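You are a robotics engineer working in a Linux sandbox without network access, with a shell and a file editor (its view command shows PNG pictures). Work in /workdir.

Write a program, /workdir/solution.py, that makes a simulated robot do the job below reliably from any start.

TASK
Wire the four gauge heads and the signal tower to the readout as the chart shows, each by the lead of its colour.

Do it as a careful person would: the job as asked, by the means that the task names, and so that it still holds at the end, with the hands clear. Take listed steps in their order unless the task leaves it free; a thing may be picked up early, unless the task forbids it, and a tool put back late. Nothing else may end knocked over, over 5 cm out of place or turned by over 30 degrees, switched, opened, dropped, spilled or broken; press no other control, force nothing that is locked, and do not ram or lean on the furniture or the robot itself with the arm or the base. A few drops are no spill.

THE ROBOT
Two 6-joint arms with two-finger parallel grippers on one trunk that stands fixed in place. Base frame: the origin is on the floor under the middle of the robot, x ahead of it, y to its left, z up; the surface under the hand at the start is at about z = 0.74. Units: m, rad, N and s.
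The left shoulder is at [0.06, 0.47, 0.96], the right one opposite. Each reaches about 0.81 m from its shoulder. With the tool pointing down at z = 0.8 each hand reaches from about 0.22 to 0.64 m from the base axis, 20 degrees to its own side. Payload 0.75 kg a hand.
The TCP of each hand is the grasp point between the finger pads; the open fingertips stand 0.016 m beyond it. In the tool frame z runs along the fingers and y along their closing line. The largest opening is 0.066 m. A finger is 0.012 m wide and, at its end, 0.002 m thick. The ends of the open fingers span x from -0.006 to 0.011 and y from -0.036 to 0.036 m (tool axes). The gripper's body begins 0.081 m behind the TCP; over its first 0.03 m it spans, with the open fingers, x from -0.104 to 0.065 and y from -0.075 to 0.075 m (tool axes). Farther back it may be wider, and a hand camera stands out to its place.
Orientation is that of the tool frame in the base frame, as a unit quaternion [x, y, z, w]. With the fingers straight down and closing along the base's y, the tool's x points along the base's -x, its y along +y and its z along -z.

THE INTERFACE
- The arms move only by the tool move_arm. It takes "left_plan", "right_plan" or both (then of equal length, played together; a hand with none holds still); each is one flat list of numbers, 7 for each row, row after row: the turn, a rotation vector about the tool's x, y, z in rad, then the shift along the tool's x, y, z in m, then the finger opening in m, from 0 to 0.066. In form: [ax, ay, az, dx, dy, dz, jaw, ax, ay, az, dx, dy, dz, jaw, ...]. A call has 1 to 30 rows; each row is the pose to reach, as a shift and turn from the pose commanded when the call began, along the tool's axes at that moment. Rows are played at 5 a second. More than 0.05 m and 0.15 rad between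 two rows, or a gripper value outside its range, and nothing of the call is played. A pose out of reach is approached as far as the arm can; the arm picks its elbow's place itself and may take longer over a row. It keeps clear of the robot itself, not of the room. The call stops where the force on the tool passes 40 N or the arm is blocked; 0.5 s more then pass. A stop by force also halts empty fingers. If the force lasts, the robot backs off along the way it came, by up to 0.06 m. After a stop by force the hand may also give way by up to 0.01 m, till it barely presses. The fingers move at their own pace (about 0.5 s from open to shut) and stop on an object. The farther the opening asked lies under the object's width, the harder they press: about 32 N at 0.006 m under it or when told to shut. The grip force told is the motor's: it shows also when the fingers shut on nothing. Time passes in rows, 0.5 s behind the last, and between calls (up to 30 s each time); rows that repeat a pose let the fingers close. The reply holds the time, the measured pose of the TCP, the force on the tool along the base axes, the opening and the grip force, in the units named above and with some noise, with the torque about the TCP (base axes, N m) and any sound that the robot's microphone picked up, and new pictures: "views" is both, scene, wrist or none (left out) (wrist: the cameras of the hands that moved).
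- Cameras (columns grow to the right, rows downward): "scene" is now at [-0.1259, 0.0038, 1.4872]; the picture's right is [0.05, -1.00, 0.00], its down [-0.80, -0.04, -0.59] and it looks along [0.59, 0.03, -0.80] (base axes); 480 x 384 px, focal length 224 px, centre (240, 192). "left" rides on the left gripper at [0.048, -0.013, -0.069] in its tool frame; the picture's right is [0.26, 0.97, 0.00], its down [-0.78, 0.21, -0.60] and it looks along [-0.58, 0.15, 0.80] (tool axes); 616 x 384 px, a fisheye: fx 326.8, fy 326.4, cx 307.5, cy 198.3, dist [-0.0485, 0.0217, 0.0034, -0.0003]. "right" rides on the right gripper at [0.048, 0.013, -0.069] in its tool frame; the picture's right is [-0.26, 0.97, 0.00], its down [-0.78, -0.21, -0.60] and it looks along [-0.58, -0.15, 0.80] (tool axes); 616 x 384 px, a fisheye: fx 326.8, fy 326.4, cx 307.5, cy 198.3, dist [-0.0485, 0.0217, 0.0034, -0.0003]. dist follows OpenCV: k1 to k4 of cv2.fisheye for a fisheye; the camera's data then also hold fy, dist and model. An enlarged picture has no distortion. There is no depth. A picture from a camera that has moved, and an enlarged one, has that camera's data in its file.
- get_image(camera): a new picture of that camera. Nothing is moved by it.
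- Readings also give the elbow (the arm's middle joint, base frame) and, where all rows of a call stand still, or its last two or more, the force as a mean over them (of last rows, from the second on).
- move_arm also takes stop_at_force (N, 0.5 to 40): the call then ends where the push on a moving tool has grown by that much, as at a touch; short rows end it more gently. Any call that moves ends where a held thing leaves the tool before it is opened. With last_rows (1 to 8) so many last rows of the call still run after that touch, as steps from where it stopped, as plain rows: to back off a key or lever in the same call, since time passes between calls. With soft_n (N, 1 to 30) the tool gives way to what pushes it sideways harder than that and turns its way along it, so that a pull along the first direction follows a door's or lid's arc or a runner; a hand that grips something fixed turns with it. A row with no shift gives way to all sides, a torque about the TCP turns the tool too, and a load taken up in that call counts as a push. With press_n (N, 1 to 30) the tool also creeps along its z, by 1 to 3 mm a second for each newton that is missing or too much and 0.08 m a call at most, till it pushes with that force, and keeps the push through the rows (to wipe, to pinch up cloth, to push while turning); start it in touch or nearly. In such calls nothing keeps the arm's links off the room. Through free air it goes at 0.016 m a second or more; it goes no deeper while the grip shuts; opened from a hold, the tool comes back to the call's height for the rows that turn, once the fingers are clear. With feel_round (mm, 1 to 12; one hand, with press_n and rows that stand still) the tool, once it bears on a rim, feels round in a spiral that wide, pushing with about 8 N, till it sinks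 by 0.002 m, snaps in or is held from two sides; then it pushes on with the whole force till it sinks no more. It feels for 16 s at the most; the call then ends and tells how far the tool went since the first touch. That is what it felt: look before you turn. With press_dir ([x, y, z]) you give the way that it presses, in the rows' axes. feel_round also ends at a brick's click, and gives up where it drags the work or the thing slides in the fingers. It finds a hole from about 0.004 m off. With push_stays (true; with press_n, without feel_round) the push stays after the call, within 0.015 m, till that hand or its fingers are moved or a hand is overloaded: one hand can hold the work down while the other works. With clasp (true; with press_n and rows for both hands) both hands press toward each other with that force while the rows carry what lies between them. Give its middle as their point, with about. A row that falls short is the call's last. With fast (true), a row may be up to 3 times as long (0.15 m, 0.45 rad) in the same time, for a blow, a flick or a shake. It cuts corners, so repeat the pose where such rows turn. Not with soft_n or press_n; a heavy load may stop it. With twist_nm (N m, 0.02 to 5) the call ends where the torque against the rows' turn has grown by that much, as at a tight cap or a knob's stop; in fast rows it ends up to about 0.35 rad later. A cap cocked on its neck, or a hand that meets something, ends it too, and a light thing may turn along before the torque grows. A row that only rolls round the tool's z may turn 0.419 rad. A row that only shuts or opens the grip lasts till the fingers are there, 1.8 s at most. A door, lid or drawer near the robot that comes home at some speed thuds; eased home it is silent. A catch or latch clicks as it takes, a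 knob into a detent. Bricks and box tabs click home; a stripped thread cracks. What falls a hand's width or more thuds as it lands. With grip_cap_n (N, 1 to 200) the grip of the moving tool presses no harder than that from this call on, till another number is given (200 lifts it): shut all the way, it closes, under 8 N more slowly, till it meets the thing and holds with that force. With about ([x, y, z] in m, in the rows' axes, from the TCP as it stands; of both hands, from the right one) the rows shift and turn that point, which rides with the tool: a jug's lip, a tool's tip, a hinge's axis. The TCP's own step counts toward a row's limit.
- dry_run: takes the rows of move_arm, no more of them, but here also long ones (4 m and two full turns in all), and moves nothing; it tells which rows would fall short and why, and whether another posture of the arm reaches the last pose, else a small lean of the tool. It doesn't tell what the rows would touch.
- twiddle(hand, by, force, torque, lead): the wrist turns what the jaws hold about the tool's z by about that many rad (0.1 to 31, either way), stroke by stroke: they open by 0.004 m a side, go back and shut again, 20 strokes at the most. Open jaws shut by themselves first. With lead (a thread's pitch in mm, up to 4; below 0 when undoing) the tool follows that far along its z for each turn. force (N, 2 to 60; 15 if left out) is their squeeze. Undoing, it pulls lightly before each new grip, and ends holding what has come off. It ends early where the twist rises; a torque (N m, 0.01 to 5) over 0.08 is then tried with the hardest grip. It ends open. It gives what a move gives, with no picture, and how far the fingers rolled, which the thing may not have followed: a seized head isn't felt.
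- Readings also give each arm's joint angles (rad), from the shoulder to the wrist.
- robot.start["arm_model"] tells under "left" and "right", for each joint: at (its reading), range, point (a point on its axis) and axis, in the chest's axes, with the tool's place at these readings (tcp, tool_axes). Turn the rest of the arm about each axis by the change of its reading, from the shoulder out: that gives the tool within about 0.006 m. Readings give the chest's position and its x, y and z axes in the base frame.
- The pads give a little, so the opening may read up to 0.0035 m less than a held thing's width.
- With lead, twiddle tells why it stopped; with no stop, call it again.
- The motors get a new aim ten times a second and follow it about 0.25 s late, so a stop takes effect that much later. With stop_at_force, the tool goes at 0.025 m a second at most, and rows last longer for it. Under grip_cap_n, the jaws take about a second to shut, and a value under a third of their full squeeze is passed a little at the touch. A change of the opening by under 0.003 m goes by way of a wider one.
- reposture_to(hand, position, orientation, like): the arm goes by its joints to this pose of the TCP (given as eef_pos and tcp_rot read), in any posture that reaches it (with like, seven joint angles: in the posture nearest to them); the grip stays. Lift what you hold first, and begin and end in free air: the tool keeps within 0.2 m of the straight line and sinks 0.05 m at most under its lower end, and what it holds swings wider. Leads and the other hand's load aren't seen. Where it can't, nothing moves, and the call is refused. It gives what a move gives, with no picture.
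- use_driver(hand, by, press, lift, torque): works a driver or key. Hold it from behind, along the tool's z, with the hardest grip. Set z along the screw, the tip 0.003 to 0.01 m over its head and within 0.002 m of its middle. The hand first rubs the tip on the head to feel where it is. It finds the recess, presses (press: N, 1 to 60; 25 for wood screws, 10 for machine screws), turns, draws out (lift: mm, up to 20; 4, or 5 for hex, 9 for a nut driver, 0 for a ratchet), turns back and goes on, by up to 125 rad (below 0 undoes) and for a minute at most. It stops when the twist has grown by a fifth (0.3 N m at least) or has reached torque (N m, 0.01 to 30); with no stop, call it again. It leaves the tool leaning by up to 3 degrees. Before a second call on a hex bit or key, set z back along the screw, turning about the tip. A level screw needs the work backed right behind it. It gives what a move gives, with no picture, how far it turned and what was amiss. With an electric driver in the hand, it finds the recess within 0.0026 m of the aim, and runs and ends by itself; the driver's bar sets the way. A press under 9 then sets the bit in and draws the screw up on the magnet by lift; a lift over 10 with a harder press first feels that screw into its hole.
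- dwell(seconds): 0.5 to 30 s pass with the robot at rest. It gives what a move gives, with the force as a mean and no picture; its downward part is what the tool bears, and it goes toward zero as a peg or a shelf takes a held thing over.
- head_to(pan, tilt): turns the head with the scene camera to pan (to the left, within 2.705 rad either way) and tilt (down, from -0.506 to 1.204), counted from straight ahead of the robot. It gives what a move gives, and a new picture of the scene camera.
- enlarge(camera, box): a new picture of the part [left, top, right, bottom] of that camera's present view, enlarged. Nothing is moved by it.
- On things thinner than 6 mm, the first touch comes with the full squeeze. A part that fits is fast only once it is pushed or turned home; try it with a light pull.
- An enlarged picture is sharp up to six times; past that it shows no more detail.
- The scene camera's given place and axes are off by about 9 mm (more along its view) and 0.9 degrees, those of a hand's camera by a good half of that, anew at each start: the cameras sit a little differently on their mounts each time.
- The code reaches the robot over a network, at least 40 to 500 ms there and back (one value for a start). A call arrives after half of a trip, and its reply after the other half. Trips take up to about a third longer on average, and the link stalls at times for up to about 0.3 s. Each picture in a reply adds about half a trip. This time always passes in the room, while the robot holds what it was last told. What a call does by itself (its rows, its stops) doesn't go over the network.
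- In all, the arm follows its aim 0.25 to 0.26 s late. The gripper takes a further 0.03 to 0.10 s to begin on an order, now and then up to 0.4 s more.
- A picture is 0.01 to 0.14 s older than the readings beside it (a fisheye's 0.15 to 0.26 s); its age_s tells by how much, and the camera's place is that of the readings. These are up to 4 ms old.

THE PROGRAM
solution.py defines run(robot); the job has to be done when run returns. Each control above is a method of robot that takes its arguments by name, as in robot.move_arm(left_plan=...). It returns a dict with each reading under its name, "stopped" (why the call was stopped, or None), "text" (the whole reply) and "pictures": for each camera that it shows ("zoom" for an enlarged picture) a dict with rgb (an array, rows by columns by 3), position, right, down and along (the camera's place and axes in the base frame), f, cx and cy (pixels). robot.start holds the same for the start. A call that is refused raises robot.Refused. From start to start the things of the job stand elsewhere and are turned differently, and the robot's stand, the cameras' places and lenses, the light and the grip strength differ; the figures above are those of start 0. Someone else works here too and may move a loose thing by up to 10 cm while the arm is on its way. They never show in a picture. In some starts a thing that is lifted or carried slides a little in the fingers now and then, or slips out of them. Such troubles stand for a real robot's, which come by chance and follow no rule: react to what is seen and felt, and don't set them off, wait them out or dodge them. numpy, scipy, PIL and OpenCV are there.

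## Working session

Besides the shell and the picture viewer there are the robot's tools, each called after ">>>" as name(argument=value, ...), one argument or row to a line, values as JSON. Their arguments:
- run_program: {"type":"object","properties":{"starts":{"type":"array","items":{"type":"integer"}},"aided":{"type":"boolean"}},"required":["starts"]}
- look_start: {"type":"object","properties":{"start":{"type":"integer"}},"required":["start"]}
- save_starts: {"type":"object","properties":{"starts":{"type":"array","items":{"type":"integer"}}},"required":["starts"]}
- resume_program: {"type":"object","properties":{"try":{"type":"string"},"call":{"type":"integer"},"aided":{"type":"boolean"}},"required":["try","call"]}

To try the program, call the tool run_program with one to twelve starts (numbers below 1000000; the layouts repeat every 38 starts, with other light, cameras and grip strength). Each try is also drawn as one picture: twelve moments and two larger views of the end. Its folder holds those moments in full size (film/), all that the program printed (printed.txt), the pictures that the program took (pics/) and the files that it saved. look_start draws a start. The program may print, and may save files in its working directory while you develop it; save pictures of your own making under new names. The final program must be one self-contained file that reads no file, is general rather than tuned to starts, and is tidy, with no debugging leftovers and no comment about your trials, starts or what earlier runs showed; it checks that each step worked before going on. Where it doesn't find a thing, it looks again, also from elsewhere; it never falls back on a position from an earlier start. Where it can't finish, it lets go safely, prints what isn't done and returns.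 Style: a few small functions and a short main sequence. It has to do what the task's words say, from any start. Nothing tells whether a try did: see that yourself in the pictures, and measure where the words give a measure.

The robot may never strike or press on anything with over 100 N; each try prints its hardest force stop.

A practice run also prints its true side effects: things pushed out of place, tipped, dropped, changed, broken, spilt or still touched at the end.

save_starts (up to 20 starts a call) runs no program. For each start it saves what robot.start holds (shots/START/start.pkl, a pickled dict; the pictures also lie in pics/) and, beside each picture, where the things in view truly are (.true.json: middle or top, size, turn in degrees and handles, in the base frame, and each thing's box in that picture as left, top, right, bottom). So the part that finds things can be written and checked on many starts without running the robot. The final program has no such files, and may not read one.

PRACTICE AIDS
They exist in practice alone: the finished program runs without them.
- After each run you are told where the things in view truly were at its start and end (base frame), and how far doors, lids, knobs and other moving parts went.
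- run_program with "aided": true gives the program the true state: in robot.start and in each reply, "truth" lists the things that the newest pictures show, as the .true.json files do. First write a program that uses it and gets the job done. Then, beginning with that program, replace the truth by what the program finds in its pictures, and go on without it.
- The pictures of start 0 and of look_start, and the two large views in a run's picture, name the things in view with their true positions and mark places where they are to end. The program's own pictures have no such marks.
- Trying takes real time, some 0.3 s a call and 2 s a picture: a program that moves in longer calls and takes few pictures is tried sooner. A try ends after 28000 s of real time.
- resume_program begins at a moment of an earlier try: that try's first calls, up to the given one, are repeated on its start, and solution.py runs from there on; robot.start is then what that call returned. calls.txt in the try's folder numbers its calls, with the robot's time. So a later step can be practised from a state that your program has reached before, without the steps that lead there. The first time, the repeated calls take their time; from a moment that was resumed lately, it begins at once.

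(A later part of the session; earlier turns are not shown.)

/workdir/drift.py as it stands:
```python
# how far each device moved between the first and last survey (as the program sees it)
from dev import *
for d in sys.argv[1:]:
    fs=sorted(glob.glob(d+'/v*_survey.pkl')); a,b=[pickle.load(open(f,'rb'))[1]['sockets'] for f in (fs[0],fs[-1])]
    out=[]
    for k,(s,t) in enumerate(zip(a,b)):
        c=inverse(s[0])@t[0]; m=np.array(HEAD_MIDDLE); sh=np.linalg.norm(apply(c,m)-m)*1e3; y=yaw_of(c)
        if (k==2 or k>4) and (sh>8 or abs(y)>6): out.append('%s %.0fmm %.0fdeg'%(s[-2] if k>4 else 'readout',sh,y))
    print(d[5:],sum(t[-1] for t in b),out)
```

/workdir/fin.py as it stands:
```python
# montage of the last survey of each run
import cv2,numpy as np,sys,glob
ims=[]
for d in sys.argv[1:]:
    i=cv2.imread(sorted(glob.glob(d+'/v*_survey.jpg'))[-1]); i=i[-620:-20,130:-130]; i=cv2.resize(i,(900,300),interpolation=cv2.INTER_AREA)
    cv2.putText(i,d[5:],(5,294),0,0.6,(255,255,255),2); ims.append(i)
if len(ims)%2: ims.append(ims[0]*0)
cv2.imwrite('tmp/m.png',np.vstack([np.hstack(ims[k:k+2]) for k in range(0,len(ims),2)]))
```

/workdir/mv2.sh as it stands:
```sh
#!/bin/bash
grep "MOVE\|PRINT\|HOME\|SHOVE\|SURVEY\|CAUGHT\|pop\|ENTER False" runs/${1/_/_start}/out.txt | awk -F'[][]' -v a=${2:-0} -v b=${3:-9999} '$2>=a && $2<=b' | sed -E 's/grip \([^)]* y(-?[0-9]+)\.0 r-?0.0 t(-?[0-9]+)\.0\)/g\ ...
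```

>>> run_program(
  starts=[779420,321862,927440,450237,863526,925087,815686,663801,39918,583586],
)

```text
start 779420: the program ran to its end; ended at 838 s after 605 calls; force stops 0; side effects: none; picture: runs/036_start779420/film.png
truly, at the start (base frame, m): blue lead middle [0.222, -0.018, 0.743]; blue plug middle [0.215, 0.118, 0.747], turned 165.0 degrees; blue plug middle [0.258, 0.113, 0.747], turned 20.0 degrees; yellow lead middle [0.238, 0.38, 0.743]; yellow plug middle [0.239, 0.243, 0.747], turned 15.0 degrees; yellow plug middle [0.282, 0.25, 0.747], turned -173.0 degrees; green lead middle [0.25, -0.214, 0.744]; green plug middle [0.226, -0.079, 0.747], turned 2.0 degrees; green plug middle [0.269, -0.081, 0.747], turned -5.0 degrees; red lead middle [0.411, 0.168, 0.743]; red plug middle [0.408, 0.271, 0.747], turned -146.0 degrees; red plug middle [0.443, 0.297, 0.747], turned -160.0 degrees; black lead middle [0.294, -0.183, 0.743]; black plug middle [0.338, -0.055, 0.747], turned -16.0 degrees; black plug middle [0.377, -0.075, 0.747], turned -7.0 degrees; runout head middle [0.469, -0.092, 0.787], turned -93.0 degrees
truly, at the end (base frame, m): blue lead middle [0.319, 0.293, 0.756]; blue plug middle [0.446, 0.152, 0.77], turned -82.0 degrees; yellow lead middle [0.341, 0.262, 0.751]; yellow plug middle [0.438, 0.198, 0.77], turned -80.0 degrees; yellow plug middle [0.486, 0.309, 0.77], turned 110.0 degrees; green lead middle [0.309, -0.001, 0.753]; green plug middle [0.461, 0.061, 0.77], turned -77.0 degrees; green plug middle [0.411, -0.089, 0.77], turned -96.0 degrees; red lead middle [0.465, -0.048, 0.796]; red plug middle [0.454, 0.107, 0.77], turned -82.0 degrees; black lead middle [0.393, -0.151, 0.753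]; black plug middle [0.47, 0.016, 0.77], turned -80.0 degrees; black plug middle [0.531, -0.293, 0.77], turned 79.0 degrees; thickness head middle [0.456, 0.489, 0.815], turned -71.0 degrees; bore head middle [0.54, 0.331, 0.797], turned -68.0 degrees; signal tower middle [0.589, -0.3, 0.814], turned -97.0 degrees
truly, parts that move: white sample box lid flap turns from 90 (shut) to 0 (open) degrees: 0 at the start, 0 to 0 on the way, 0 at the end
Looking again: the fingers missed the green cable.
Looking again: the fingers missed the red cable.
Looking again: the fingers missed the red cable.

start 321862: the program ran to its end; ended at 871 s after 596 calls; force stops 0; side effects: none; picture: runs/036_start321862/film.png
truly, at the start (base frame, m): blue lead middle [0.222, -0.018, 0.743]; blue plug middle [0.215, 0.118, 0.747], turned 165.0 degrees; blue plug middle [0.258, 0.113, 0.747], turned 20.0 degrees; yellow lead middle [0.238, 0.38, 0.743]; yellow plug middle [0.239, 0.243, 0.747], turned 15.0 degrees; yellow plug middle [0.282, 0.25, 0.747], turned -173.0 degrees; green lead middle [0.25, -0.214, 0.744]; green plug middle [0.226, -0.079, 0.747], turned 2.0 degrees; green plug middle [0.269, -0.081, 0.747], turned -5.0 degrees; red lead middle [0.411, 0.168, 0.743]; red plug middle [0.408, 0.271, 0.747], turned -146.0 degrees; red plug middle [0.443, 0.297, 0.747], turned -160.0 degrees; black lead middle [0.294, -0.183, 0.743]; black plug middle [0.338, -0.055, 0.747], turned -16.0 degrees; black plug middle [0.377, -0.075, 0.747], turned -7.0 degrees; runout head middle [0.469, -0.092, 0.787], turned -93.0 degrees
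truly, at the end (base frame, m): blue lead middle [0.32, 0.291, 0.754]; blue plug middle [0.446, 0.153, 0.77], turned -96.0 degrees; yellow lead middle [0.347, 0.262, 0.753]; yellow plug middle [0.486, 0.309, 0.771], turned 2.0 degrees; yellow plug middle [0.438, 0.197, 0.77], turned -76.0 degrees; green lead middle [0.309, -0.001, 0.753]; green plug middle [0.461, 0.061, 0.77], turned -80.0 degrees; green plug middle [0.411, -0.089, 0.77], turned -98.0 degrees; red lead middle [0.452, -0.052, 0.798]; red plug middle [0.454, 0.107, 0.77], turned -82.0 degrees; black lead middle [0.393, -0.151, 0.754]; black plug middle [0.469, 0.016, 0.77], turned -80.0 degrees; black plug middle [0.531, -0.293, 0.771], turned 85.0 degrees; thickness head middle [0.456, 0.489, 0.815], turned -71.0 degrees; bore head middle [0.54, 0.331, 0.797], turned -68.0 degrees
truly, parts that move: white sample box lid flap turns from 90 (shut) to 0 (open) degrees: 0 at the start, 0 to 0 on the way, 0 at the end
Looking again: the fingers missed the red cable.
Looking again: the fingers missed the red cable.

start 927440: the program ran to its end; ended at 558 s after 366 calls; force stops 0; side effects: none; picture: runs/036_start927440/film.png
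truly, at the start (base frame, m): blue lead middle [0.341, -0.094, 0.743]; blue plug middle [0.268, 0.022, 0.747], turned -162.0 degrees; blue plug middle [0.309, 0.039, 0.747], turned 34.0 degrees; yellow lead middle [0.404, 0.329, 0.743]; yellow plug middle [0.337, 0.21, 0.747], turned -16.0 degrees; yellow plug middle [0.377, 0.195, 0.747], turned 157.0 degrees; green lead middle [0.32, -0.339, 0.743]; green plug middle [0.305, -0.204, 0.747], turned 172.0 degrees; green plug middle [0.348, -0.206, 0.747], turned 2.0 degrees; red lead middle [0.431, -0.083, 0.743]; red plug middle [0.378, 0.043, 0.747], turned -173.0 degrees; red plug middle [0.421, 0.053, 0.747], turned -174.0 degrees; black lead middle [0.455, -0.373, 0.743]; black plug middle [0.421, -0.248, 0.747], turned -164.0 degrees; black plug middle [0.463, -0.235, 0.747], turned 20.0 degrees; bore head middle [0.537, 0.208, 0.797], turned -94.0 degrees
truly, at the end (base frame, m): blue lead middle [0.474, 0.236, 0.765]; blue plug middle [0.631, 0.36, 0.771], turned -114.0 degrees; blue plug middle [0.509, 0.061, 0.77], turned -96.0 degrees; yellow lead middle [0.364, 0.161, 0.752]; yellow plug middle [0.511, 0.107, 0.77], turned -88.0 degrees; yellow plug middle [0.478, 0.212, 0.77], turned 47.0 degrees; green lead middle [0.39, -0.107, 0.754]; green plug middle [0.51, -0.031, 0.77], turned -91.0 degrees; red lead middle [0.453, -0.16, 0.763]; red plug middle [0.54, -0.298, 0.77], turned -133.0 degrees; red plug middle [0.509, 0.014, 0.77], turned 92.0 degrees; black lead middle [0.473, -0.261, 0.753]; black plug middle [0.502, -0.4, 0.77], turned -92.0 degrees; signal tower middle [0.56, -0.4, 0.814], turned -90.0 degrees

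start 450237: the program ran to its end; ended at 501 s after 400 calls; force stops 0; side effects: none; picture: runs/036_start450237/film.png
truly, at the start (base frame, m): blue lead middle [0.268, -0.095, 0.743]; blue plug middle [0.284, 0.04, 0.747], turned 37.0 degrees; blue plug middle [0.326, 0.027, 0.747], turned -7.0 degrees; yellow lead middle [0.498, 0.29, 0.743]; yellow plug middle [0.442, 0.165, 0.747], turned -10.0 degrees; yellow plug middle [0.484, 0.154, 0.747], turned 162.0 degrees; green lead middle [0.378, -0.438, 0.743]; green plug middle [0.286, -0.338, 0.747], turned -152.0 degrees; green plug middle [0.322, -0.314, 0.747], turned 39.0 degrees; red lead middle [0.473, -0.198, 0.744]; red plug middle [0.409, -0.078, 0.747], turned 20.0 degrees; red plug middle [0.451, -0.063, 0.747], turned 19.0 degrees; black lead middle [0.485, -0.299, 0.744]; black plug middle [0.466, -0.164, 0.748], turned -165.0 degrees; black plug middle [0.51, -0.165, 0.747], turned 4.0 degrees; bore head middle [0.579, 0.122, 0.797], turned -109.0 degrees
truly, at the end (base frame, m): blue lead middle [0.456, 0.112, 0.756]; blue plug middle [0.59, 0.252, 0.771], turned -93.0 degrees; blue plug middle [0.544, -0.045, 0.769], turned 77.0 degrees; yellow lead middle [0.495, 0.14, 0.751]; yellow plug middle [0.525, 0.141, 0.77], turned -103.0 degrees; yellow plug middle [0.548, 0.001, 0.77], turned 84.0 degrees; green lead middle [0.428, -0.253, 0.76]; green plug middle [0.537, -0.137, 0.77], turned 89.0 degrees; green plug middle [0.523, -0.291, 0.77], turned -126.0 degrees; red lead middle [0.466, -0.239, 0.768]; red plug middle [0.541, -0.091, 0.77], turned 88.0 degrees; red plug middle [0.522, -0.395, 0.77], turned -104.0 degrees; black lead middle [0.46, -0.354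, 0.757]; black plug middle [0.528, -0.491, 0.77], turned 80.0 degrees; black plug middle [0.533, -0.183, 0.77], turned 85.0 degrees; signal tower middle [0.586, -0.504, 0.814], turned -102.0 degrees

start 863526: the program ran to its end; ended at 1002 s after 762 calls; force stops 0; side effects: none; picture: runs/036_start863526/film.png
truly, at the start (base frame, m): blue lead middle [0.295, -0.018, 0.743]; blue plug middle [0.305, 0.118, 0.747], turned 162.0 degrees; blue plug middle [0.348, 0.108, 0.747], turned -2.0 degrees; yellow lead middle [0.396, 0.246, 0.743]; yellow plug middle [0.391, 0.11, 0.747], turned 12.0 degrees; yellow plug middle [0.434, 0.115, 0.747], turned -176.0 degrees; green lead middle [0.345, -0.387, 0.743]; green plug middle [0.276, -0.27, 0.747], turned -164.0 degrees; green plug middle [0.316, -0.254, 0.747], turned 27.0 degrees; red lead middle [0.408, -0.168, 0.743]; red plug middle [0.408, -0.039, 0.747], turned 147.0 degrees; red plug middle [0.446, -0.061, 0.747], turned 84.0 degrees; black lead middle [0.478, -0.369, 0.77]; black plug middle [0.444, -0.252, 0.748], turned -168.0 degrees; black plug middle [0.485, -0.24, 0.747], turned 18.0 degrees; flatness head middle [0.512, -0.4, 0.81], turned -93.0 degrees
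truly, at the end (base frame, m): blue lead middle [0.426, 0.077, 0.773]; blue plug middle [0.542, -0.042, 0.77], turned -92.0 degrees; blue plug middle [0.496, 0.25, 0.77], turned 100.0 degrees; yellow lead middle [0.389, 0.01, 0.756]; yellow plug middle [0.541, 0.003, 0.77], turned -165.0 degrees; yellow plug middle [0.468, 0.102, 0.77], turned 109.0 degrees; green lead middle [0.46, -0.264, 0.756]; green plug middle [0.513, -0.283, 0.77], turned -99.0 degrees; green plug middle [0.541, -0.135, 0.77], turned -88.0 degrees; red lead middle [0.44, -0.268, 0.754]; red plug middle [0.453, -0.389, 0.771], turned -100.0 degrees; red plug middle [0.541, -0.088, 0.77], turned 93.0 degrees; black lead middle [0.509, -0.347, 0.789]; black plug middle [0.619, -0.465, 0.77], turned -85.0 degrees; black plug middle [0.542, -0.181, 0.77], turned 92.0 degrees; flatness head middle [0.51, -0.386, 0.81], turned -87.0 degrees
Looking again: the black plug cannot be pushed in as it is held.
Looking again: the green plug did not click.
Looking again: the green plug did not click.
Looking again: the green plug did not click.
Looking again: the green plug did not click.
Looking again: the green plug did not click.
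Looking again: the fingers missed the blue cable.
Looking again: something holds the blue plug back.

start 925087: the program ran to its end; ended at 709 s after 571 calls; force stops 0; side effects: none; picture: runs/036_start925087/film.png
truly, at the start (base frame, m): blue lead middle [0.33, 0.028, 0.743]; blue plug middle [0.281, 0.155, 0.747], turned -177.0 degrees; blue plug middle [0.324, 0.164, 0.747], turned 37.0 degrees; yellow lead middle [0.374, 0.355, 0.743]; yellow plug middle [0.367, 0.219, 0.747], turned 11.0 degrees; yellow plug middle [0.41, 0.224, 0.747], turned -177.0 degrees; green lead middle [0.291, -0.335, 0.743]; green plug middle [0.263, -0.201, 0.747], turned 177.0 degrees; green plug middle [0.307, -0.2, 0.747], turned 8.0 degrees; red lead middle [0.416, -0.055, 0.761]; red plug middle [0.436, 0.062, 0.747], turned -33.0 degrees; red plug middle [0.474, 0.036, 0.747], turned 146.0 degrees; black lead middle [0.428, -0.169, 0.744]; black plug middle [0.42, -0.034, 0.748], turned -158.0 degrees; black plug middle [0.463, -0.038, 0.747], turned 4.0 degrees; bore head middle [0.508, 0.234, 0.797], turned -83.0 degrees
truly, at the end (base frame, m): blue lead middle [0.453, 0.235, 0.768]; blue plug middle [0.524, 0.066, 0.77], turned -98.0 degrees; blue plug middle [0.538, 0.385, 0.77], turned -114.0 degrees; yellow lead middle [0.363, 0.143, 0.755]; yellow plug middle [0.528, 0.112, 0.77], turned 80.0 degrees; yellow plug middle [0.451, 0.226, 0.77], turned 97.0 degrees; green lead middle [0.438, -0.154, 0.757]; green plug middle [0.514, -0.197, 0.77], turned -79.0 degrees; green plug middle [0.515, -0.025, 0.77], turned 76.0 degrees; red lead middle [0.446, -0.137, 0.757]; red plug middle [0.494, -0.3, 0.77], turned -89.0 degrees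; red plug middle [0.519, 0.02, 0.77], turned 85.0 degrees; black lead middle [0.489, -0.253, 0.755]; black plug middle [0.51, -0.071, 0.77], turned 78.0 degrees; flatness head middle [0.552, -0.299, 0.81], turned -89.0 degrees; thickness head middle [0.593, 0.367, 0.815], turned -108.0 degrees
Looking again: another lead is caught on the black plug.
Looking again: another lead is caught on the black plug.
Looking again: another lead is caught on the black plug.
Looking again: the black plug cannot be pushed in as it is held.
Looking again: another lead is caught on the blue plug.

start 815686: the program ran to its end; ended at 718 s after 568 calls; force stops 0; side effects: none; picture: runs/036_start815686/film.png
truly, at the start (base frame, m): blue lead middle [0.276, 0.064, 0.743]; blue plug middle [0.242, 0.196, 0.747], turned 178.0 degrees; blue plug middle [0.286, 0.2, 0.747], turned 9.0 degrees; yellow lead middle [0.43, 0.336, 0.743]; yellow plug middle [0.339, 0.234, 0.747], turned -27.0 degrees; yellow plug middle [0.376, 0.211, 0.747], turned 145.0 degrees; green lead middle [0.245, -0.301, 0.743]; green plug middle [0.259, -0.165, 0.747], turned 158.0 degrees; green plug middle [0.301, -0.177, 0.747], turned -7.0 degrees; red lead middle [0.355, -0.064, 0.745]; red plug middle [0.375, 0.069, 0.747], turned -11.0 degrees; red plug middle [0.411, 0.054, 0.748], turned 161.0 degrees; black lead middle [0.358, -0.314, 0.743]; black plug middle [0.376, -0.18, 0.747], turned 158.0 degrees; black plug middle [0.418, -0.192, 0.747], turned -11.0 degrees; flatness head middle [0.463, -0.307, 0.81], turned -83.0 degrees
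truly, at the end (base frame, m): blue lead middle [0.411, 0.196, 0.76]; blue plug middle [0.583, 0.327, 0.771], turned -71.0 degrees; blue plug middle [0.448, 0.047, 0.769], turned -79.0 degrees; yellow lead middle [0.343, 0.186, 0.751]; yellow plug middle [0.445, 0.093, 0.77], turned -98.0 degrees; yellow plug middle [0.475, 0.224, 0.77], turned -88.0 degrees; green lead middle [0.371, -0.175, 0.773]; green plug middle [0.453, -0.045, 0.77], turned -86.0 degrees; green plug middle [0.481, -0.203, 0.769], turned 95.0 degrees; red lead middle [0.324, -0.155, 0.757]; red plug middle [0.405, -0.314, 0.77], turned 96.0 degrees; red plug middle [0.451, 0.001, 0.77], turned -88.0 degrees; black lead middle [0.378, -0.256, 0.768]; black plug middle [0.456, -0.091, 0.77], turned -85.0 degrees; black plug middle [0.512, -0.397, 0.77], turned 98.0 degrees; flatness head middle [0.463, -0.307, 0.81], turned -83.0 degrees
Looking again: the green plug did not click.
Looking again: the blue plug cannot be pushed in as it is held.
Looking again: the blue plug cannot be pushed in as it is held.

start 663801: the program ran to its end; ended at 577 s after 395 calls; force stops 0; side effects: none; picture: runs/036_start663801/film.png
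truly, at the start (base frame, m): blue lead middle [0.274, -0.102, 0.743]; blue plug middle [0.29, 0.034, 0.747], turned 156.0 degrees; blue plug middle [0.332, 0.021, 0.747], turned 6.0 degrees; yellow lead middle [0.386, 0.386, 0.743]; yellow plug middle [0.424, 0.255, 0.747], turned 30.0 degrees; yellow plug middle [0.463, 0.273, 0.747], turned -157.0 degrees; green lead middle [0.227, -0.273, 0.731]; green plug middle [0.276, -0.147, 0.748], turned -35.0 degrees; green plug middle [0.312, -0.171, 0.747], turned -34.0 degrees; red lead middle [0.424, 0.005, 0.743]; red plug middle [0.371, 0.131, 0.747], turned -172.0 degrees; red plug middle [0.414, 0.141, 0.747], turned -174.0 degrees; black lead middle [0.481, -0.317, 0.743]; black plug middle [0.448, -0.198, 0.747], turned -157.0 degrees; black plug middle [0.487, -0.178, 0.747], turned 29.0 degrees; flatness head middle [0.553, -0.305, 0.81], turned -96.0 degrees
truly, at the end (base frame, m): blue lead middle [0.405, 0.211, 0.756]; blue plug middle [0.516, 0.363, 0.77], turned -91.0 degrees; blue plug middle [0.512, 0.054, 0.77], turned 90.0 degrees; yellow lead middle [0.373, 0.153, 0.752]; yellow plug middle [0.517, 0.1, 0.77], turned -93.0 degrees; yellow plug middle [0.49, 0.233, 0.77], turned -30.0 degrees; green lead middle [0.421, -0.148, 0.76]; green plug middle [0.528, -0.187, 0.771], turned -105.0 degrees; green plug middle [0.503, -0.038, 0.77], turned -94.0 degrees; red lead middle [0.415, -0.14, 0.77]; red plug middle [0.496, -0.298, 0.77], turned 87.0 degrees; red plug middle [0.507, 0.008, 0.77], turned 89.0 degrees; black lead middle [0.41, -0.226, 0.757]; black plug middle [0.498, -0.083, 0.77], turned 84.0 degrees; black plug middle [0.528, -0.394, 0.77], turned 69.0 degrees; signal tower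 middle [0.581, -0.417, 0.814], turned -114.0 degrees
Looking again: the red plug cannot be pushed in as it is held.

start 39918: the program ran to its end; ended at 714 s after 493 calls; force stops 0; side effects: none; picture: runs/036_start39918/film.png
truly, at the start (base frame, m): blue lead middle [0.335, 0.05, 0.744]; blue plug middle [0.311, 0.184, 0.747], turned 5.0 degrees; blue plug middle [0.357, 0.184, 0.747], turned -180.0 degrees; yellow lead middle [0.504, 0.42, 0.743]; yellow plug middle [0.451, 0.295, 0.747], turned -9.0 degrees; yellow plug middle [0.493, 0.284, 0.747], turned 163.0 degrees; green lead middle [0.26, -0.373, 0.743]; green plug middle [0.288, -0.24, 0.747], turned -21.0 degrees; green plug middle [0.329, -0.256, 0.747], turned -21.0 degrees; red lead middle [0.325, -0.019, 0.745]; red plug middle [0.387, 0.104, 0.747], turned 146.0 degrees; red plug middle [0.424, 0.071, 0.748], turned 154.0 degrees; black lead middle [0.437, -0.288, 0.743]; black plug middle [0.414, -0.154, 0.747], turned 175.0 degrees; black plug middle [0.458, -0.154, 0.747], turned 6.0 degrees; gauge readout middle [0.569, 0.018, 0.8], turned -91.0 degrees
truly, at the end (base frame, m): blue lead middle [0.471, 0.167, 0.771]; blue plug middle [0.497, 0.065, 0.77], turned -92.0 degrees; blue plug middle [0.592, 0.343, 0.77], turned 85.0 degrees; yellow lead middle [0.411, 0.196, 0.762]; yellow plug middle [0.555, 0.208, 0.77], turned -82.0 degrees; yellow plug middle [0.497, 0.111, 0.77], turned -74.0 degrees; green lead middle [0.368, -0.109, 0.752]; green plug middle [0.496, -0.027, 0.77], turned -91.0 degrees; green plug middle [0.5, -0.181, 0.77], turned -96.0 degrees; red lead middle [0.433, -0.103, 0.767]; red plug middle [0.514, -0.298, 0.77],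 turned 87.0 degrees; red plug middle [0.497, 0.019, 0.77], turned -91.0 degrees; black lead middle [0.503, -0.254, 0.759]; black plug middle [0.495, -0.073, 0.77], turned 91.0 degrees; flatness head middle [0.573, -0.302, 0.81], turned -93.0 degrees
Looking again: the socket for the black plug is not where it was.

start 583586: the program ran to its end; ended at 829 s after 505 calls; force stops 0; side effects: none; picture: runs/036_start583586/film.png
truly, at the start (base frame, m): blue lead middle [0.313, -0.002, 0.744]; blue plug middle [0.298, 0.139, 0.747], turned 15.0 degrees; blue plug middle [0.341, 0.124, 0.747], turned 2.0 degrees; yellow lead middle [0.459, 0.293, 0.743]; yellow plug middle [0.425, 0.168, 0.747], turned -17.0 degrees; yellow plug middle [0.465, 0.153, 0.747], turned 159.0 degrees; green lead middle [0.307, -0.466, 0.744]; green plug middle [0.263, -0.322, 0.747], turned 167.0 degrees; green plug middle [0.308, -0.349, 0.747], turned 21.0 degrees; red lead middle [0.36, -0.086, 0.744]; red plug middle [0.384, 0.046, 0.747], turned 159.0 degrees; red plug middle [0.427, 0.034, 0.747], turned 153.0 degrees; black lead middle [0.384, -0.446, 0.746]; black plug middle [0.423, -0.319, 0.747], turned -19.0 degrees; black plug middle [0.459, -0.339, 0.748], turned 154.0 degrees; gauge readout middle [0.584, -0.083, 0.8], turned -91.0 degrees
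truly, at the end (base frame, m): blue lead middle [0.443, 0.039, 0.764]; blue plug middle [0.507, 0.241, 0.77], turned -69.0 degrees; blue plug middle [0.511, -0.036, 0.77], turned -92.0 degrees; yellow lead middle [0.384, 0.054, 0.751]; yellow plug middle [0.511, 0.01, 0.77], turned -56.0 degrees; yellow plug middle [0.518, 0.122, 0.77], turned 98.0 degrees; green lead middle [0.449, -0.271, 0.758]; green plug middle [0.501, -0.288, 0.77], turned -114.0 degrees; green plug middle [0.51, -0.129, 0.77], turned -91.0 degrees; red lead middle [0.441, -0.209, 0.765]; red plug middle [0.501, -0.404, 0.77], turned 87.0 degrees; red plug middle [0.51, -0.082, 0.77], turned 93.0 degrees; black lead middle [0.473, -0.347, 0.761]; black plug middle [0.51, -0.174, 0.77], turned -95.0 degrees; black plug middle [0.607, -0.48, 0.77], turned -66.0 degrees; finger cot jar middle [0.315, 0.785, 0.769], turned -90.0 degrees
Looking again: the black plug cannot be pushed in as it is held.
Looking again: the green plug cannot be pushed in as it is held.
```

```bash
cd /workdir; python3 fin.py runs/036_*; python3 drift.py runs/036_* | cut -c1-200; ./mv2.sh 036_863526 | cut -c1-130 | grep green; grep -h -B3 "cannot be pushed" runs/036*/out.txt | grep "plug v" | cut -c1-190 | sed 's/ (.*) f / f /'
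```

```text
036_start321862 10 []
036_start39918 10 ['black 22mm 15deg']
036_start450237 10 []
036_start583586 10 ['black 39mm 22deg']
036_start663801 10 []
036_start779420 10 []
036_start815686 10 ['black 13mm 15deg']
036_start863526 10 ['red 13mm 6deg', 'black 18mm -10deg']
036_start925087 10 []
036_start927440 10 []
[230] v036  right green (304 -243 y112) g-0,23 connect (516 -284 y-7.3) costs 0.9 0.0 0.0 tangle 0.00
[255] HOME green 2 right (-0.7 -0.3 -0.5 y0.0 r-0.4 t-0.9) False 7 [-26.0, 1.7, 6.7]
[256] green plug did not click.
[270] v045  right green (314 -245 y111) g-0,23 connect (547 -136 y-0.0) costs 1.1 0.0 0.0 tangle 0.00
[289] HOME green 1 right (-0.3 -0.5 -0.9 y0.1 r-0.6 t-0.9) True 1 [-11.9, -3.7, 3.3]
[302] v054  right green (255 -261 y130) g-0,23 connect (516 -285 y-6.5) costs 4.9 0.0 0.0 tangle 0.11
[327] HOME green 2 right (0.8 -0.4 -0.1 y-0.4 r-0.1 t-0.3) False 7 [-24.5, 1.3, 3.1]
[328] green plug did not click.
[342] v063  right green (265 -258 y127) g-0,29 connect (517 -285 y-6.9) costs 4.7 0.3 0.3 tangle 0.01
[367] HOME green 2 right (-0.3 -0.7 -0.0 y-0.2 r-0.5 t-0.2) False 7 [-23.8, 1.9, 4.3]
[368] green plug did not click.
[382] v072  right green (277 -257 y125) g-0,15 connect (518 -286 y-5.6 r-8.0) costs 6.7 0.4 0.5 tangle 0.02
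[407] HOME green 2 right (-0.1 0.1 -1.1 y-0.3 r-8.4 t-0.8) False 7 [-28.0, -0.3, 6.4]
[408] green plug did not click.
[422] v081  right green (283 -257 y121) g-0,23 connect (518 -286 y-5.7) costs 8.1 0.0 0.0 tangle 0.01
[447] HOME green 2 right (-1.0 -0.4 0.2 y-0.4 r-0.7 t-0.7) False 7 [-25.7, 0.8, 4.3]
[448] green plug did not click.
[462] v090  right green (292 -257 y118) g-0,29 connect (519 -286 y-6.1) costs 9.9 0.3 0.3 tangle 0.03
[482] HOME green 2 right (-0.2 -0.7 -0.3 y-0.5 r-0.5 t-0.7) True 2 [-9.7, 2.0, 0.3]
[110]   plug v010_black.jpg f 0.81 hand in plug (-21.7 0.5 -2.6 y-0.1 r0.1 t10.8)
[203]   plug v033_green.jpg f 0.81 hand in plug (-24.1 0.8 1.7 y-1.3 r-0.0 t-18.2)
[194]   plug v042_red.jpg f 0.68 hand in plug (-21.9 -1.0 -3.4 y0.2 r-0.0 t16.1)
[405]   plug v089_blue.jpg f 0.76 hand in plug (-21.9 -1.0 2.3 y-0.7 r-0.6 t-21.2)
[492]   plug v107_blue.jpg f 0.63 hand in plug (-19.9 -0.9 -0.3 y-3.1 r-0.3 t5.7)
[151]   plug v017_black.jpg f 0.75 hand in plug (-21.8 0.6 -1.2 y-0.1 r0.2 t11.1)
[232]   plug v030_black.jpg f 0.70 hand in plug (-18.0 0.4 -0.9 y0.4 r0.2 t1.7)
```

View /workdir/tmp/m.png

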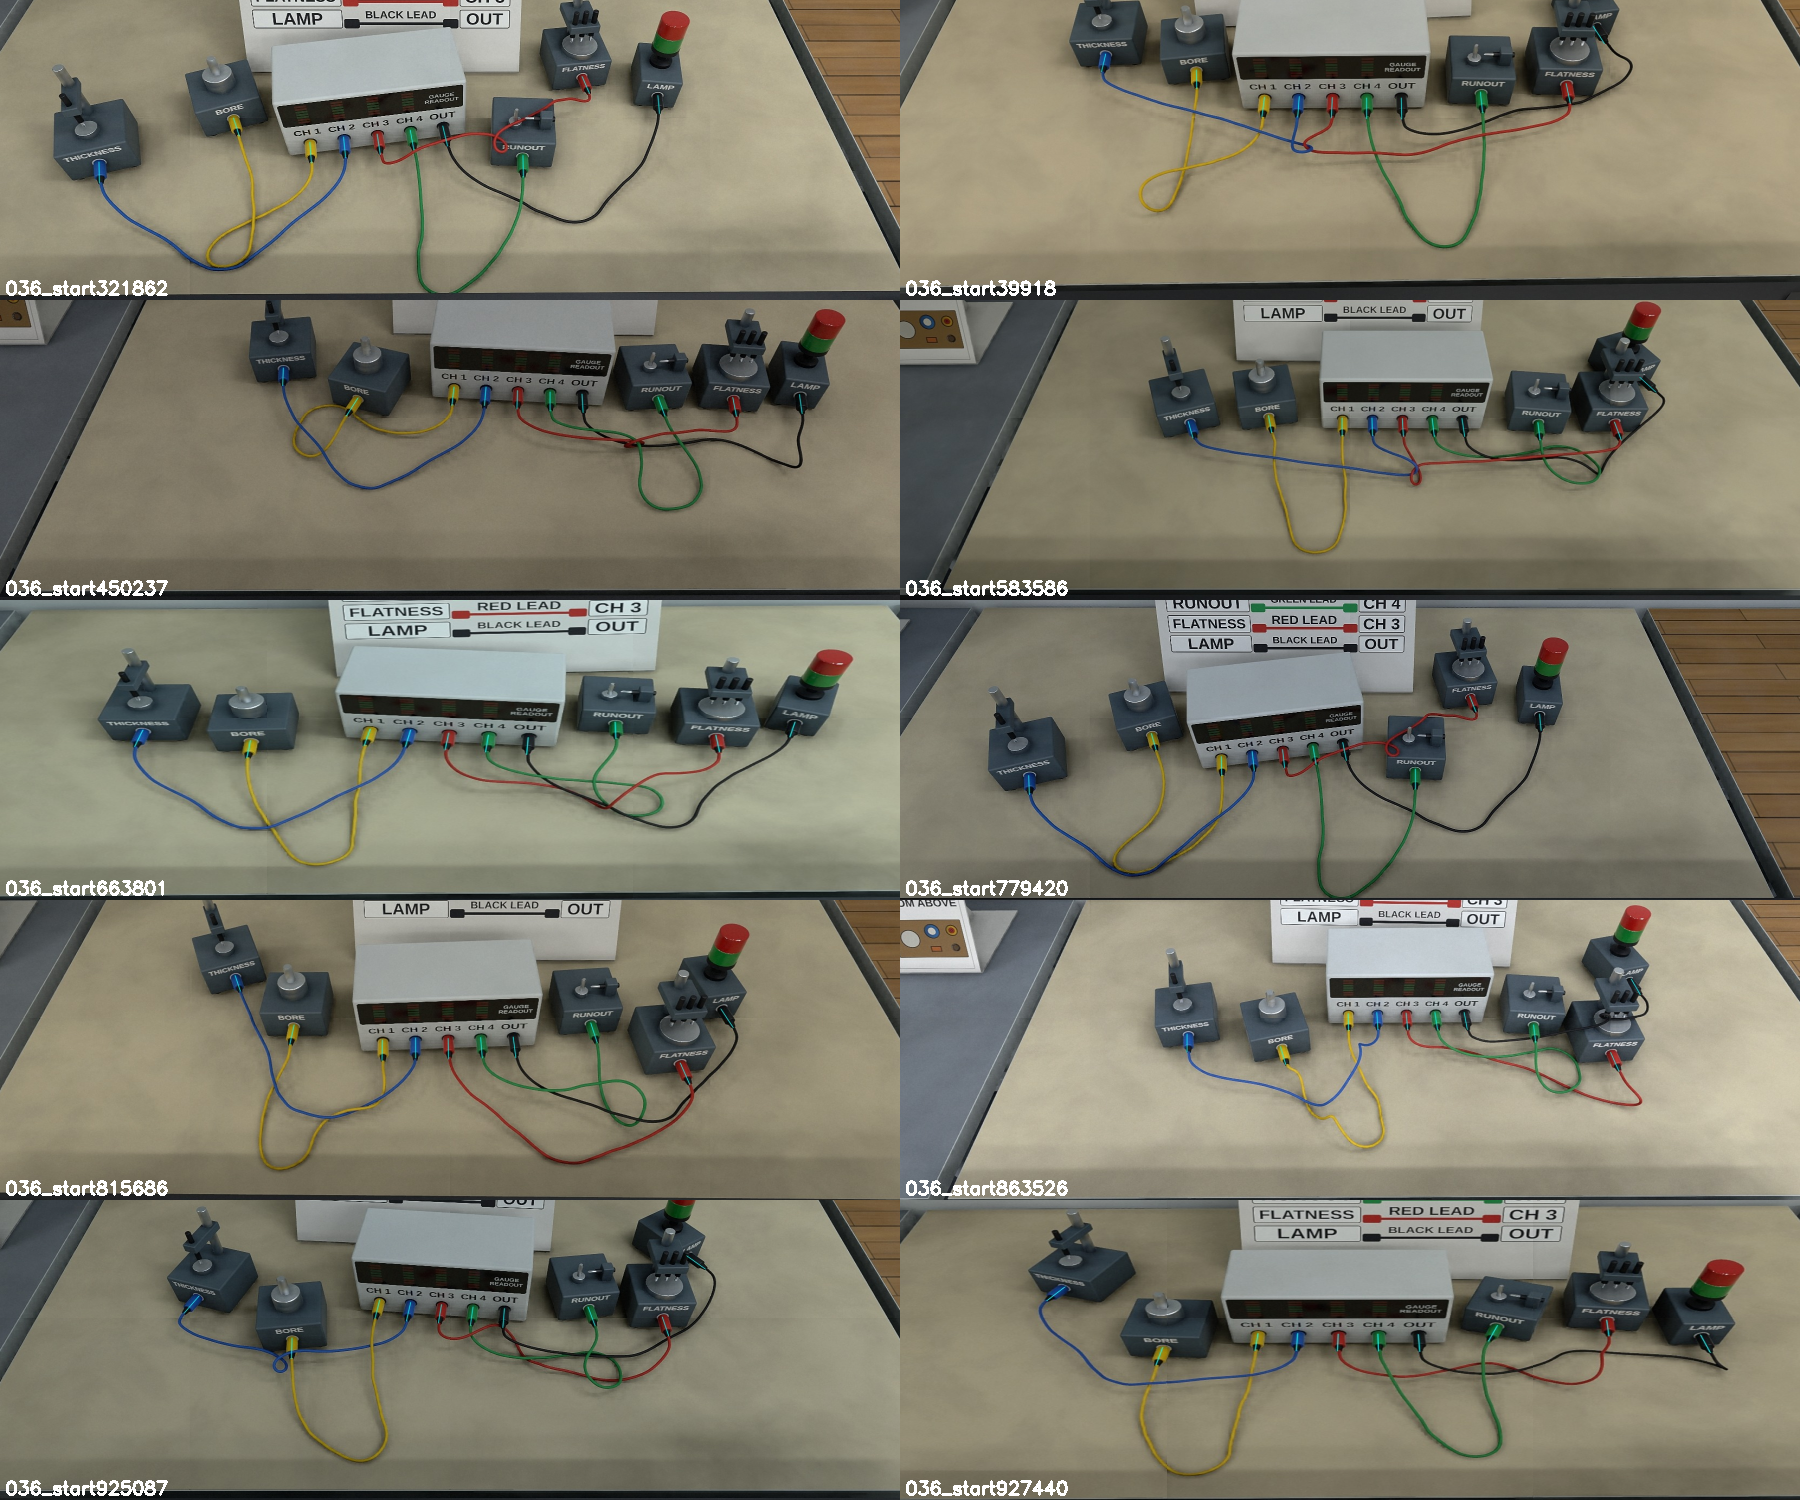

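```bash
cd /workdir && ls && cat build.sh && wc -l src/*.py && awk 'length>118 {print FILENAME": "FNR}' src/*.py
```

```text
__pycache__
an1.py
an10.py
an11.py
an12.py
an13.py
an14.py
an15.py
an16.py
an17.py
an18.py
an19.py
an2.py
an20.py
an3.py
an4.py
an5.py
an6.py
an7.py
an8.py
an9.py
body1.py
body2.py
build.sh
cl.py
crop.py
dev.py
drift.py
e1.py
e2.py
e3.py
e4.py
e5.py
ed.py
ev.py
exp_arm.py
exp_arm2.py
exp_base.py
exp_kin.py
exp_lag.py
exp_press.py
exp_survey.py
fin.py
held.py
last.py
mkexp.py
mock.py
mont.py
ms.py
mv.sh
mv2.sh
pics
q.py
runs
seg.sh
sh.py
sh.sh
shots
shots.py
sm.sh
socks.py
solution.py
src
src_015
src_024
src_027
src_029
src_031
src_033
src_034
src_036
st.py
start0
sv.py
t0.py
t1.py
t10.py
t11.py
t12.py
t13.py
t14.py
t15.py
t2.py
t20.py
t21.py
t22.py
t23.py
t24.py
t25.py
t26.py
t27.py
t28.py
t29.py
t3.py
t30.py
t31.py
t32.py
t33.py
t34.py
t35.py
t36.py
t37.py
t38.py
t39.py
t4.py
t40.py
t41.py
t42.py
t43.py
t44.py
t45.py
t46.py
t47.py
t48.py
t49.py
t5.py
t50.py
t51.py
t52.py
t53.py
t54.py
t55.py
t56.py
t57.py
t6.py
t7.py
t8.py
t9.py
tmp
trace.py
whole.py
#!/bin/bash
cd /workdir; if [ "$1" = final ]; then cat src/*.py > solution.py; else cat src/*.py trace.py > solution.py; fi; python3 -m py_compile solution.py; wc -l solution.py
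  117 src/a_geometry.py
  484 src/b_vision.py
  184 src/c_arm.py
   89 src/d_calibration.py
  249 src/e_bench.py
  243 src/f_plan.py
  243 src/g_job.py
  193 src/h_room.py
   47 src/i_main.py
 1849 total
```

```bash
cd /workdir && cat src/g_job.py
```

```text
# ---------------------------------------------------------------- handling a plug

CARRY_Z = SOCKET_Z + 0.025
PATIENCE = 6                       # moves in vain after which a lead waits for the others
# How a plug is slid out from under a lead on its front or its rear: forward, up, and its tilt.
OUT_BACKWARD = ((0, 0.02, 0), (-0.004, 0.004, 0), (-0.015, 0.004, -10), (-0.027, 0.004, -20), (-0.04, 0.006, -25))
OUT_FORWARD = ((0, 0.02, 0), (0.004, 0.004, 0), (0.015, 0.006, 5), (0.03, 0.008, 10), (0.045, 0.01, 10))
# Where the pin is aimed, one after the other: toward the arm's own side, and up.
NUDGES = np.array([(0.6, 0.6), (0.6, 0.6), (2, 0.5), (0.5, 2), (0.5, -1.2), (-1.2, 0.3)]) / 1000


def see_held(arm, colour, held):
    """A close view of the held plug, and its pose in the hand."""
    if not 0.009 < arm.opening < 0.017:
        raise Setback(f"the fingers do not hold the {colour} plug")
    view = arm.look_at((arm.hand @ held)[:3, 3], 0.06)
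    at = fit_held_plug(view, colour, arm.hand @ held)
    if at is None:
        raise Setback(f"the {colour} plug sits badly between the fingers")
    return view, inverse(arm.hand) @ at


def grasp(bench, move):
    """Closes the fingers on a plug on the bench; returns where it lies."""
    arm, colour, at = move.pick.arm, move.plug.colour, move.plug.at

    def above(height):
        return at @ pose(roll=move.pick.roll) @ pose(z=height) @ move.pick.grip

    arm.jaw = AJAR - 0.0002 * abs(move.pick.roll)
    bench.travel(arm, above(0.045))
    for height, doubt in ((0.03, 0.005), (0.018, 0.002)):
        arm.go(above(height), learn=0.7)
        view = arm.look_at(middle_of(at), 0.085)
        at, found = fit_plug(view, colour, at, (0, 0.03, 20 * doubt, doubt, doubt, 0.002))
        if arm.posture(above(0)) is None:
            at = levelled(at)
        if found < 0.4 or arm.posture(above(0)) is None:
            raise Setback(f"the {colour} plug does not lie as it seemed to")
    arm.go(above(0.01), learn=0.5)
    for height in (0.0045, 0.0001 * abs(move.pick.roll)):
        if arm.force[2] < 7:
            arm.go(above(height))
    arm.shut()
    return at


def slide_out(bench, arm, at, hand, steps):
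    """Slides a plug, which lay at that pose and was taken by that hand, along the bench; False without room."""
    path = [levelled(at) @ pose(x, 0, z, tilt=tilt) @ inverse(at) @ hand for x, z, tilt in steps]
    path.append(pose(z=0.03) @ path[-1])
    points = np.vstack([hand_points(arm.opening), apply(inverse(hand) @ at, PLUG_POINTS)])
    free = all(clearance(apply(step, points), bench.obstacles()) > 0.001 and arm.posture(step) is not None
               for step in path[2:])
    if free:
        arm.follow(path)
    return free


def pick_up(bench, move):
    """Lifts the plug, and no other lead with it unless all else has failed; returns its pose in the hand."""
    arm, colour, at = move.pick.arm, move.plug.colour, grasp(bench, move)
    hand, held = arm.hand, inverse(move.pick.grip)
    arm.go(at @ pose(roll=move.pick.roll) @ pose(z=0.04) @ move.pick.grip, learn=0.7)
    for first in (True, False):
        view, held = see_held(arm, colour, held)
        caught = caught_on(view, colour, arm.hand @ held)
        if caught is None:
            return held
        steps = OUT_BACKWARD if caught > -0.007 else OUT_FORWARD if caught < -0.023 else None
        if not (first and steps and slide_out(bench, arm, at, hand, steps)):
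            break
    if bench.failures(colour) < PATIENCE:
        raise Setback(f"another lead is caught on the {colour} plug")
    return held


def lay_down(bench, hold):
    bench.travel(hold.arm, pose(z=0.002) @ hold.at @ hold.grip, CARRY_Z, apply(inverse(hold.grip), PLUG_POINTS))


def hand_before(move, held, gap, nudge=(0, 0)):
    """The hand's pose when the tip of the pin is that far in front of the socket."""
    side, up = nudge
    return move.socket.at @ pose(-PIN - gap, side * move.place.arm.sign, up, roll=move.place.roll) @ inverse(held)


def depth_in(move, held):
    return (inverse(move.socket.at) @ move.place.arm.hand @ held)[0, 3] + PIN


def check_hold(move, held):
    arm, socket, hand = move.place.arm, move.socket, hand_before(move, held, -PIN)
    room = clearance(apply(hand, hand_points(arm.opening)), [(socket.at, *socket.shape[0])])
    if room < 0 or arm.posture(hand) is None:
        raise Setback(f"the {socket.colour} plug cannot be pushed in as it is held")


def see_socket(move, held, doubts, enough):
    """Looks at the held plug and the socket before it; returns the plug's pose in the hand, and if both show."""
    arm, socket = move.place.arm, move.socket
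    view, held = see_held(arm, socket.colour, held)
    check_hold(move, held)
    fits = [fit_ring(view, socket.ring, socket.at, doubt * np.array([0, 0, 12, 1, 1, 0.7])) for doubt in doubts]
    at, score = max(((at, found - 25 * distance(at, socket.at)) for at, found in fits), key=lambda fit: fit[1])
    if score > enough:
        socket.at = at
    return held, score > enough


def line_up(move, held, nudge):
    """Brings the pin close before the socket, by sight of both; returns the plug's pose in the hand."""
    arm, socket = move.place.arm, move.socket
    for aside in (0, 0.007, 0.014):
        if aside:
            arm.go(hand_before(move, held, STANDOFF, (-aside, 0)))
        held, seen = see_socket(move, held, (0.0015, 0.004), 0.36)
        if seen:
            break
    else:
        socket.lost = True
        raise Setback(f"the socket for the {socket.colour} plug is not where it was")
    if aside:
        arm.go(hand_before(move, held, STANDOFF + 0.002, nudge))
    arm.go(hand_before(move, held, 0.011, nudge), learn=0.6)
    held, _ = see_socket(move, held, (0.0015,), 0.31)
    arm.go(hand_before(move, held, 0.007, nudge), learn=0.6)
    if distance(arm.hand, hand_before(move, held, 0.007, nudge)) > 0.007:
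        raise Setback(f"something holds the {socket.colour} plug back")
    return held


def off_line(move, hand):
    """How far the hand is beside the line along which it should push to that pose."""
    return np.linalg.norm(np.cross((move.place.arm.hand - hand)[:3, 3], move.socket.at[:3, 0]))


def enter(move, held, nudge):
    """Sets the pin in the hole with little force; False if it has missed."""
    arm = move.place.arm
    arm.go(hand_before(move, held, 0.003, nudge), learn=0.4)
    path = [hand_before(move, held, gap, nudge) for gap in (0.001, -0.001, -0.002, -0.003, -0.005, -0.008)]
    for force in (0, 1.5, 3, 4.5):
        arm.follow(path[-2:] if force else path, push=force * unit((path[-1] - arm.hand)[:3, 3]))
        if depth_in(move, held) > (0.003 if off_line(move, path[-1]) < 0.0025 else -0.001):
            break
    return depth_in(move, held) > 0.003


def push_home(move, held):
    """Pushes harder and harder till the click, bearing down a little so that the device stays."""
    arm, axis = move.place.arm, move.socket.at[:3, 0]
    path = [frame(place=(PIN - short - depth_in(move, held)) * axis) @ arm.hand for short in (0.004, 0)]
    for force in (7, 9.5, 12, 14, 16, 18, 21):
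        with suppress(Setback):
            arm.follow(path, push=force * (axis - (0, 0, 0.25)))
        if arm.clicked:
            return
        if not arm.aim_known or off_line(move, path[-1]) > 0.0035 or depth_in(move, held) > PIN + 0.006:
            break
    raise Setback(f"the {move.socket.colour} plug did not click")


def back_off(move, held):
    """Draws the pin out; a plug that does not come along is let go."""
    move.place.arm.go(hand_before(move, held, STANDOFF))
    if move.arrived and depth_in(move, held) > -0.006:
        move.place.arm.release()


def connect(bench, move):
    arm, socket, held = move.place.arm, move.socket, pick_up(bench, move)
    check_hold(move, held)
    bench.travel(arm, hand_before(move, held, STANDOFF), CARRY_Z, apply(held, PLUG_POINTS))
    for nudge in NUDGES:
        try:
            held, move.arrived = line_up(move, held, nudge), True
            if enter(move, held, nudge):
                push_home(move, held)
                socket.at[:2, 3], socket.done = (arm.hand @ held)[:2, 3], True
                return
        finally:
            if not socket.done:
                back_off(move, held)
    raise Setback(f"the {socket.colour} plug did not find its socket")


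def reseat(bench, move):
    """A plug that stays in its socket without a click under the hardest push is home already."""
    at = grasp(bench, move)
    if move.pick.arm.opening > 0.009:
        with suppress(Setback):
            push_home(move, inverse(move.pick.arm.hand) @ at)
        move.socket.done = True


def hand_over(bench, move):
    pick_up(bench, move)
    lay_down(bench, move.place)


def tug(bench, move):
    arm, hand = move.pick.arm, move.pick.at @ move.pick.grip
    arm.jaw = AJAR - 0.005
    bench.travel(arm, pose(z=0.04) @ hand)
    for height in (0.025, 0.014):
        arm.go(pose(z=height) @ hand, learn=0.7)
    for height in np.arange(0.0065, -0.004, -0.0015):
        arm.follow([pose(z=height + 0.002) @ hand, pose(z=height) @ hand])
        if arm.force[2] > 5:
            break
    arm.shut()
    arm.go(pose(z=0.012) @ hand)
    if arm.opening < 0.001:
        raise Setback(f"the fingers missed the {move.plug.colour} cable")
    arm.go(pose(z=0.005) @ move.place.at @ move.place.grip)


def withdraw(bench, arm):
    """Lets go and takes the hand out of the way."""
    for _ in range(3):
        with suppress(Setback):
            arm.release()
            arm.go(arm.hand @ pose(z=0.035))
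            bench.park(arm)
            return


def carry_out(bench, move):
    arm, lags = move.pick.arm, move.pick.arm.lags
    try:
        move.action(bench, move)
    except Setback as setback:
        print(f"Looking again: {setback}.")
        arm.lags = lags
        if arm.jaw == SHUT and arm.opening > 0.005:
            with suppress(Setback):
                lay_down(bench, move.pick)
    if not move.socket.done:
        bench.in_vain.append(replace(move, plug=replace(move.plug, top=None)))
    withdraw(bench, arm)
```

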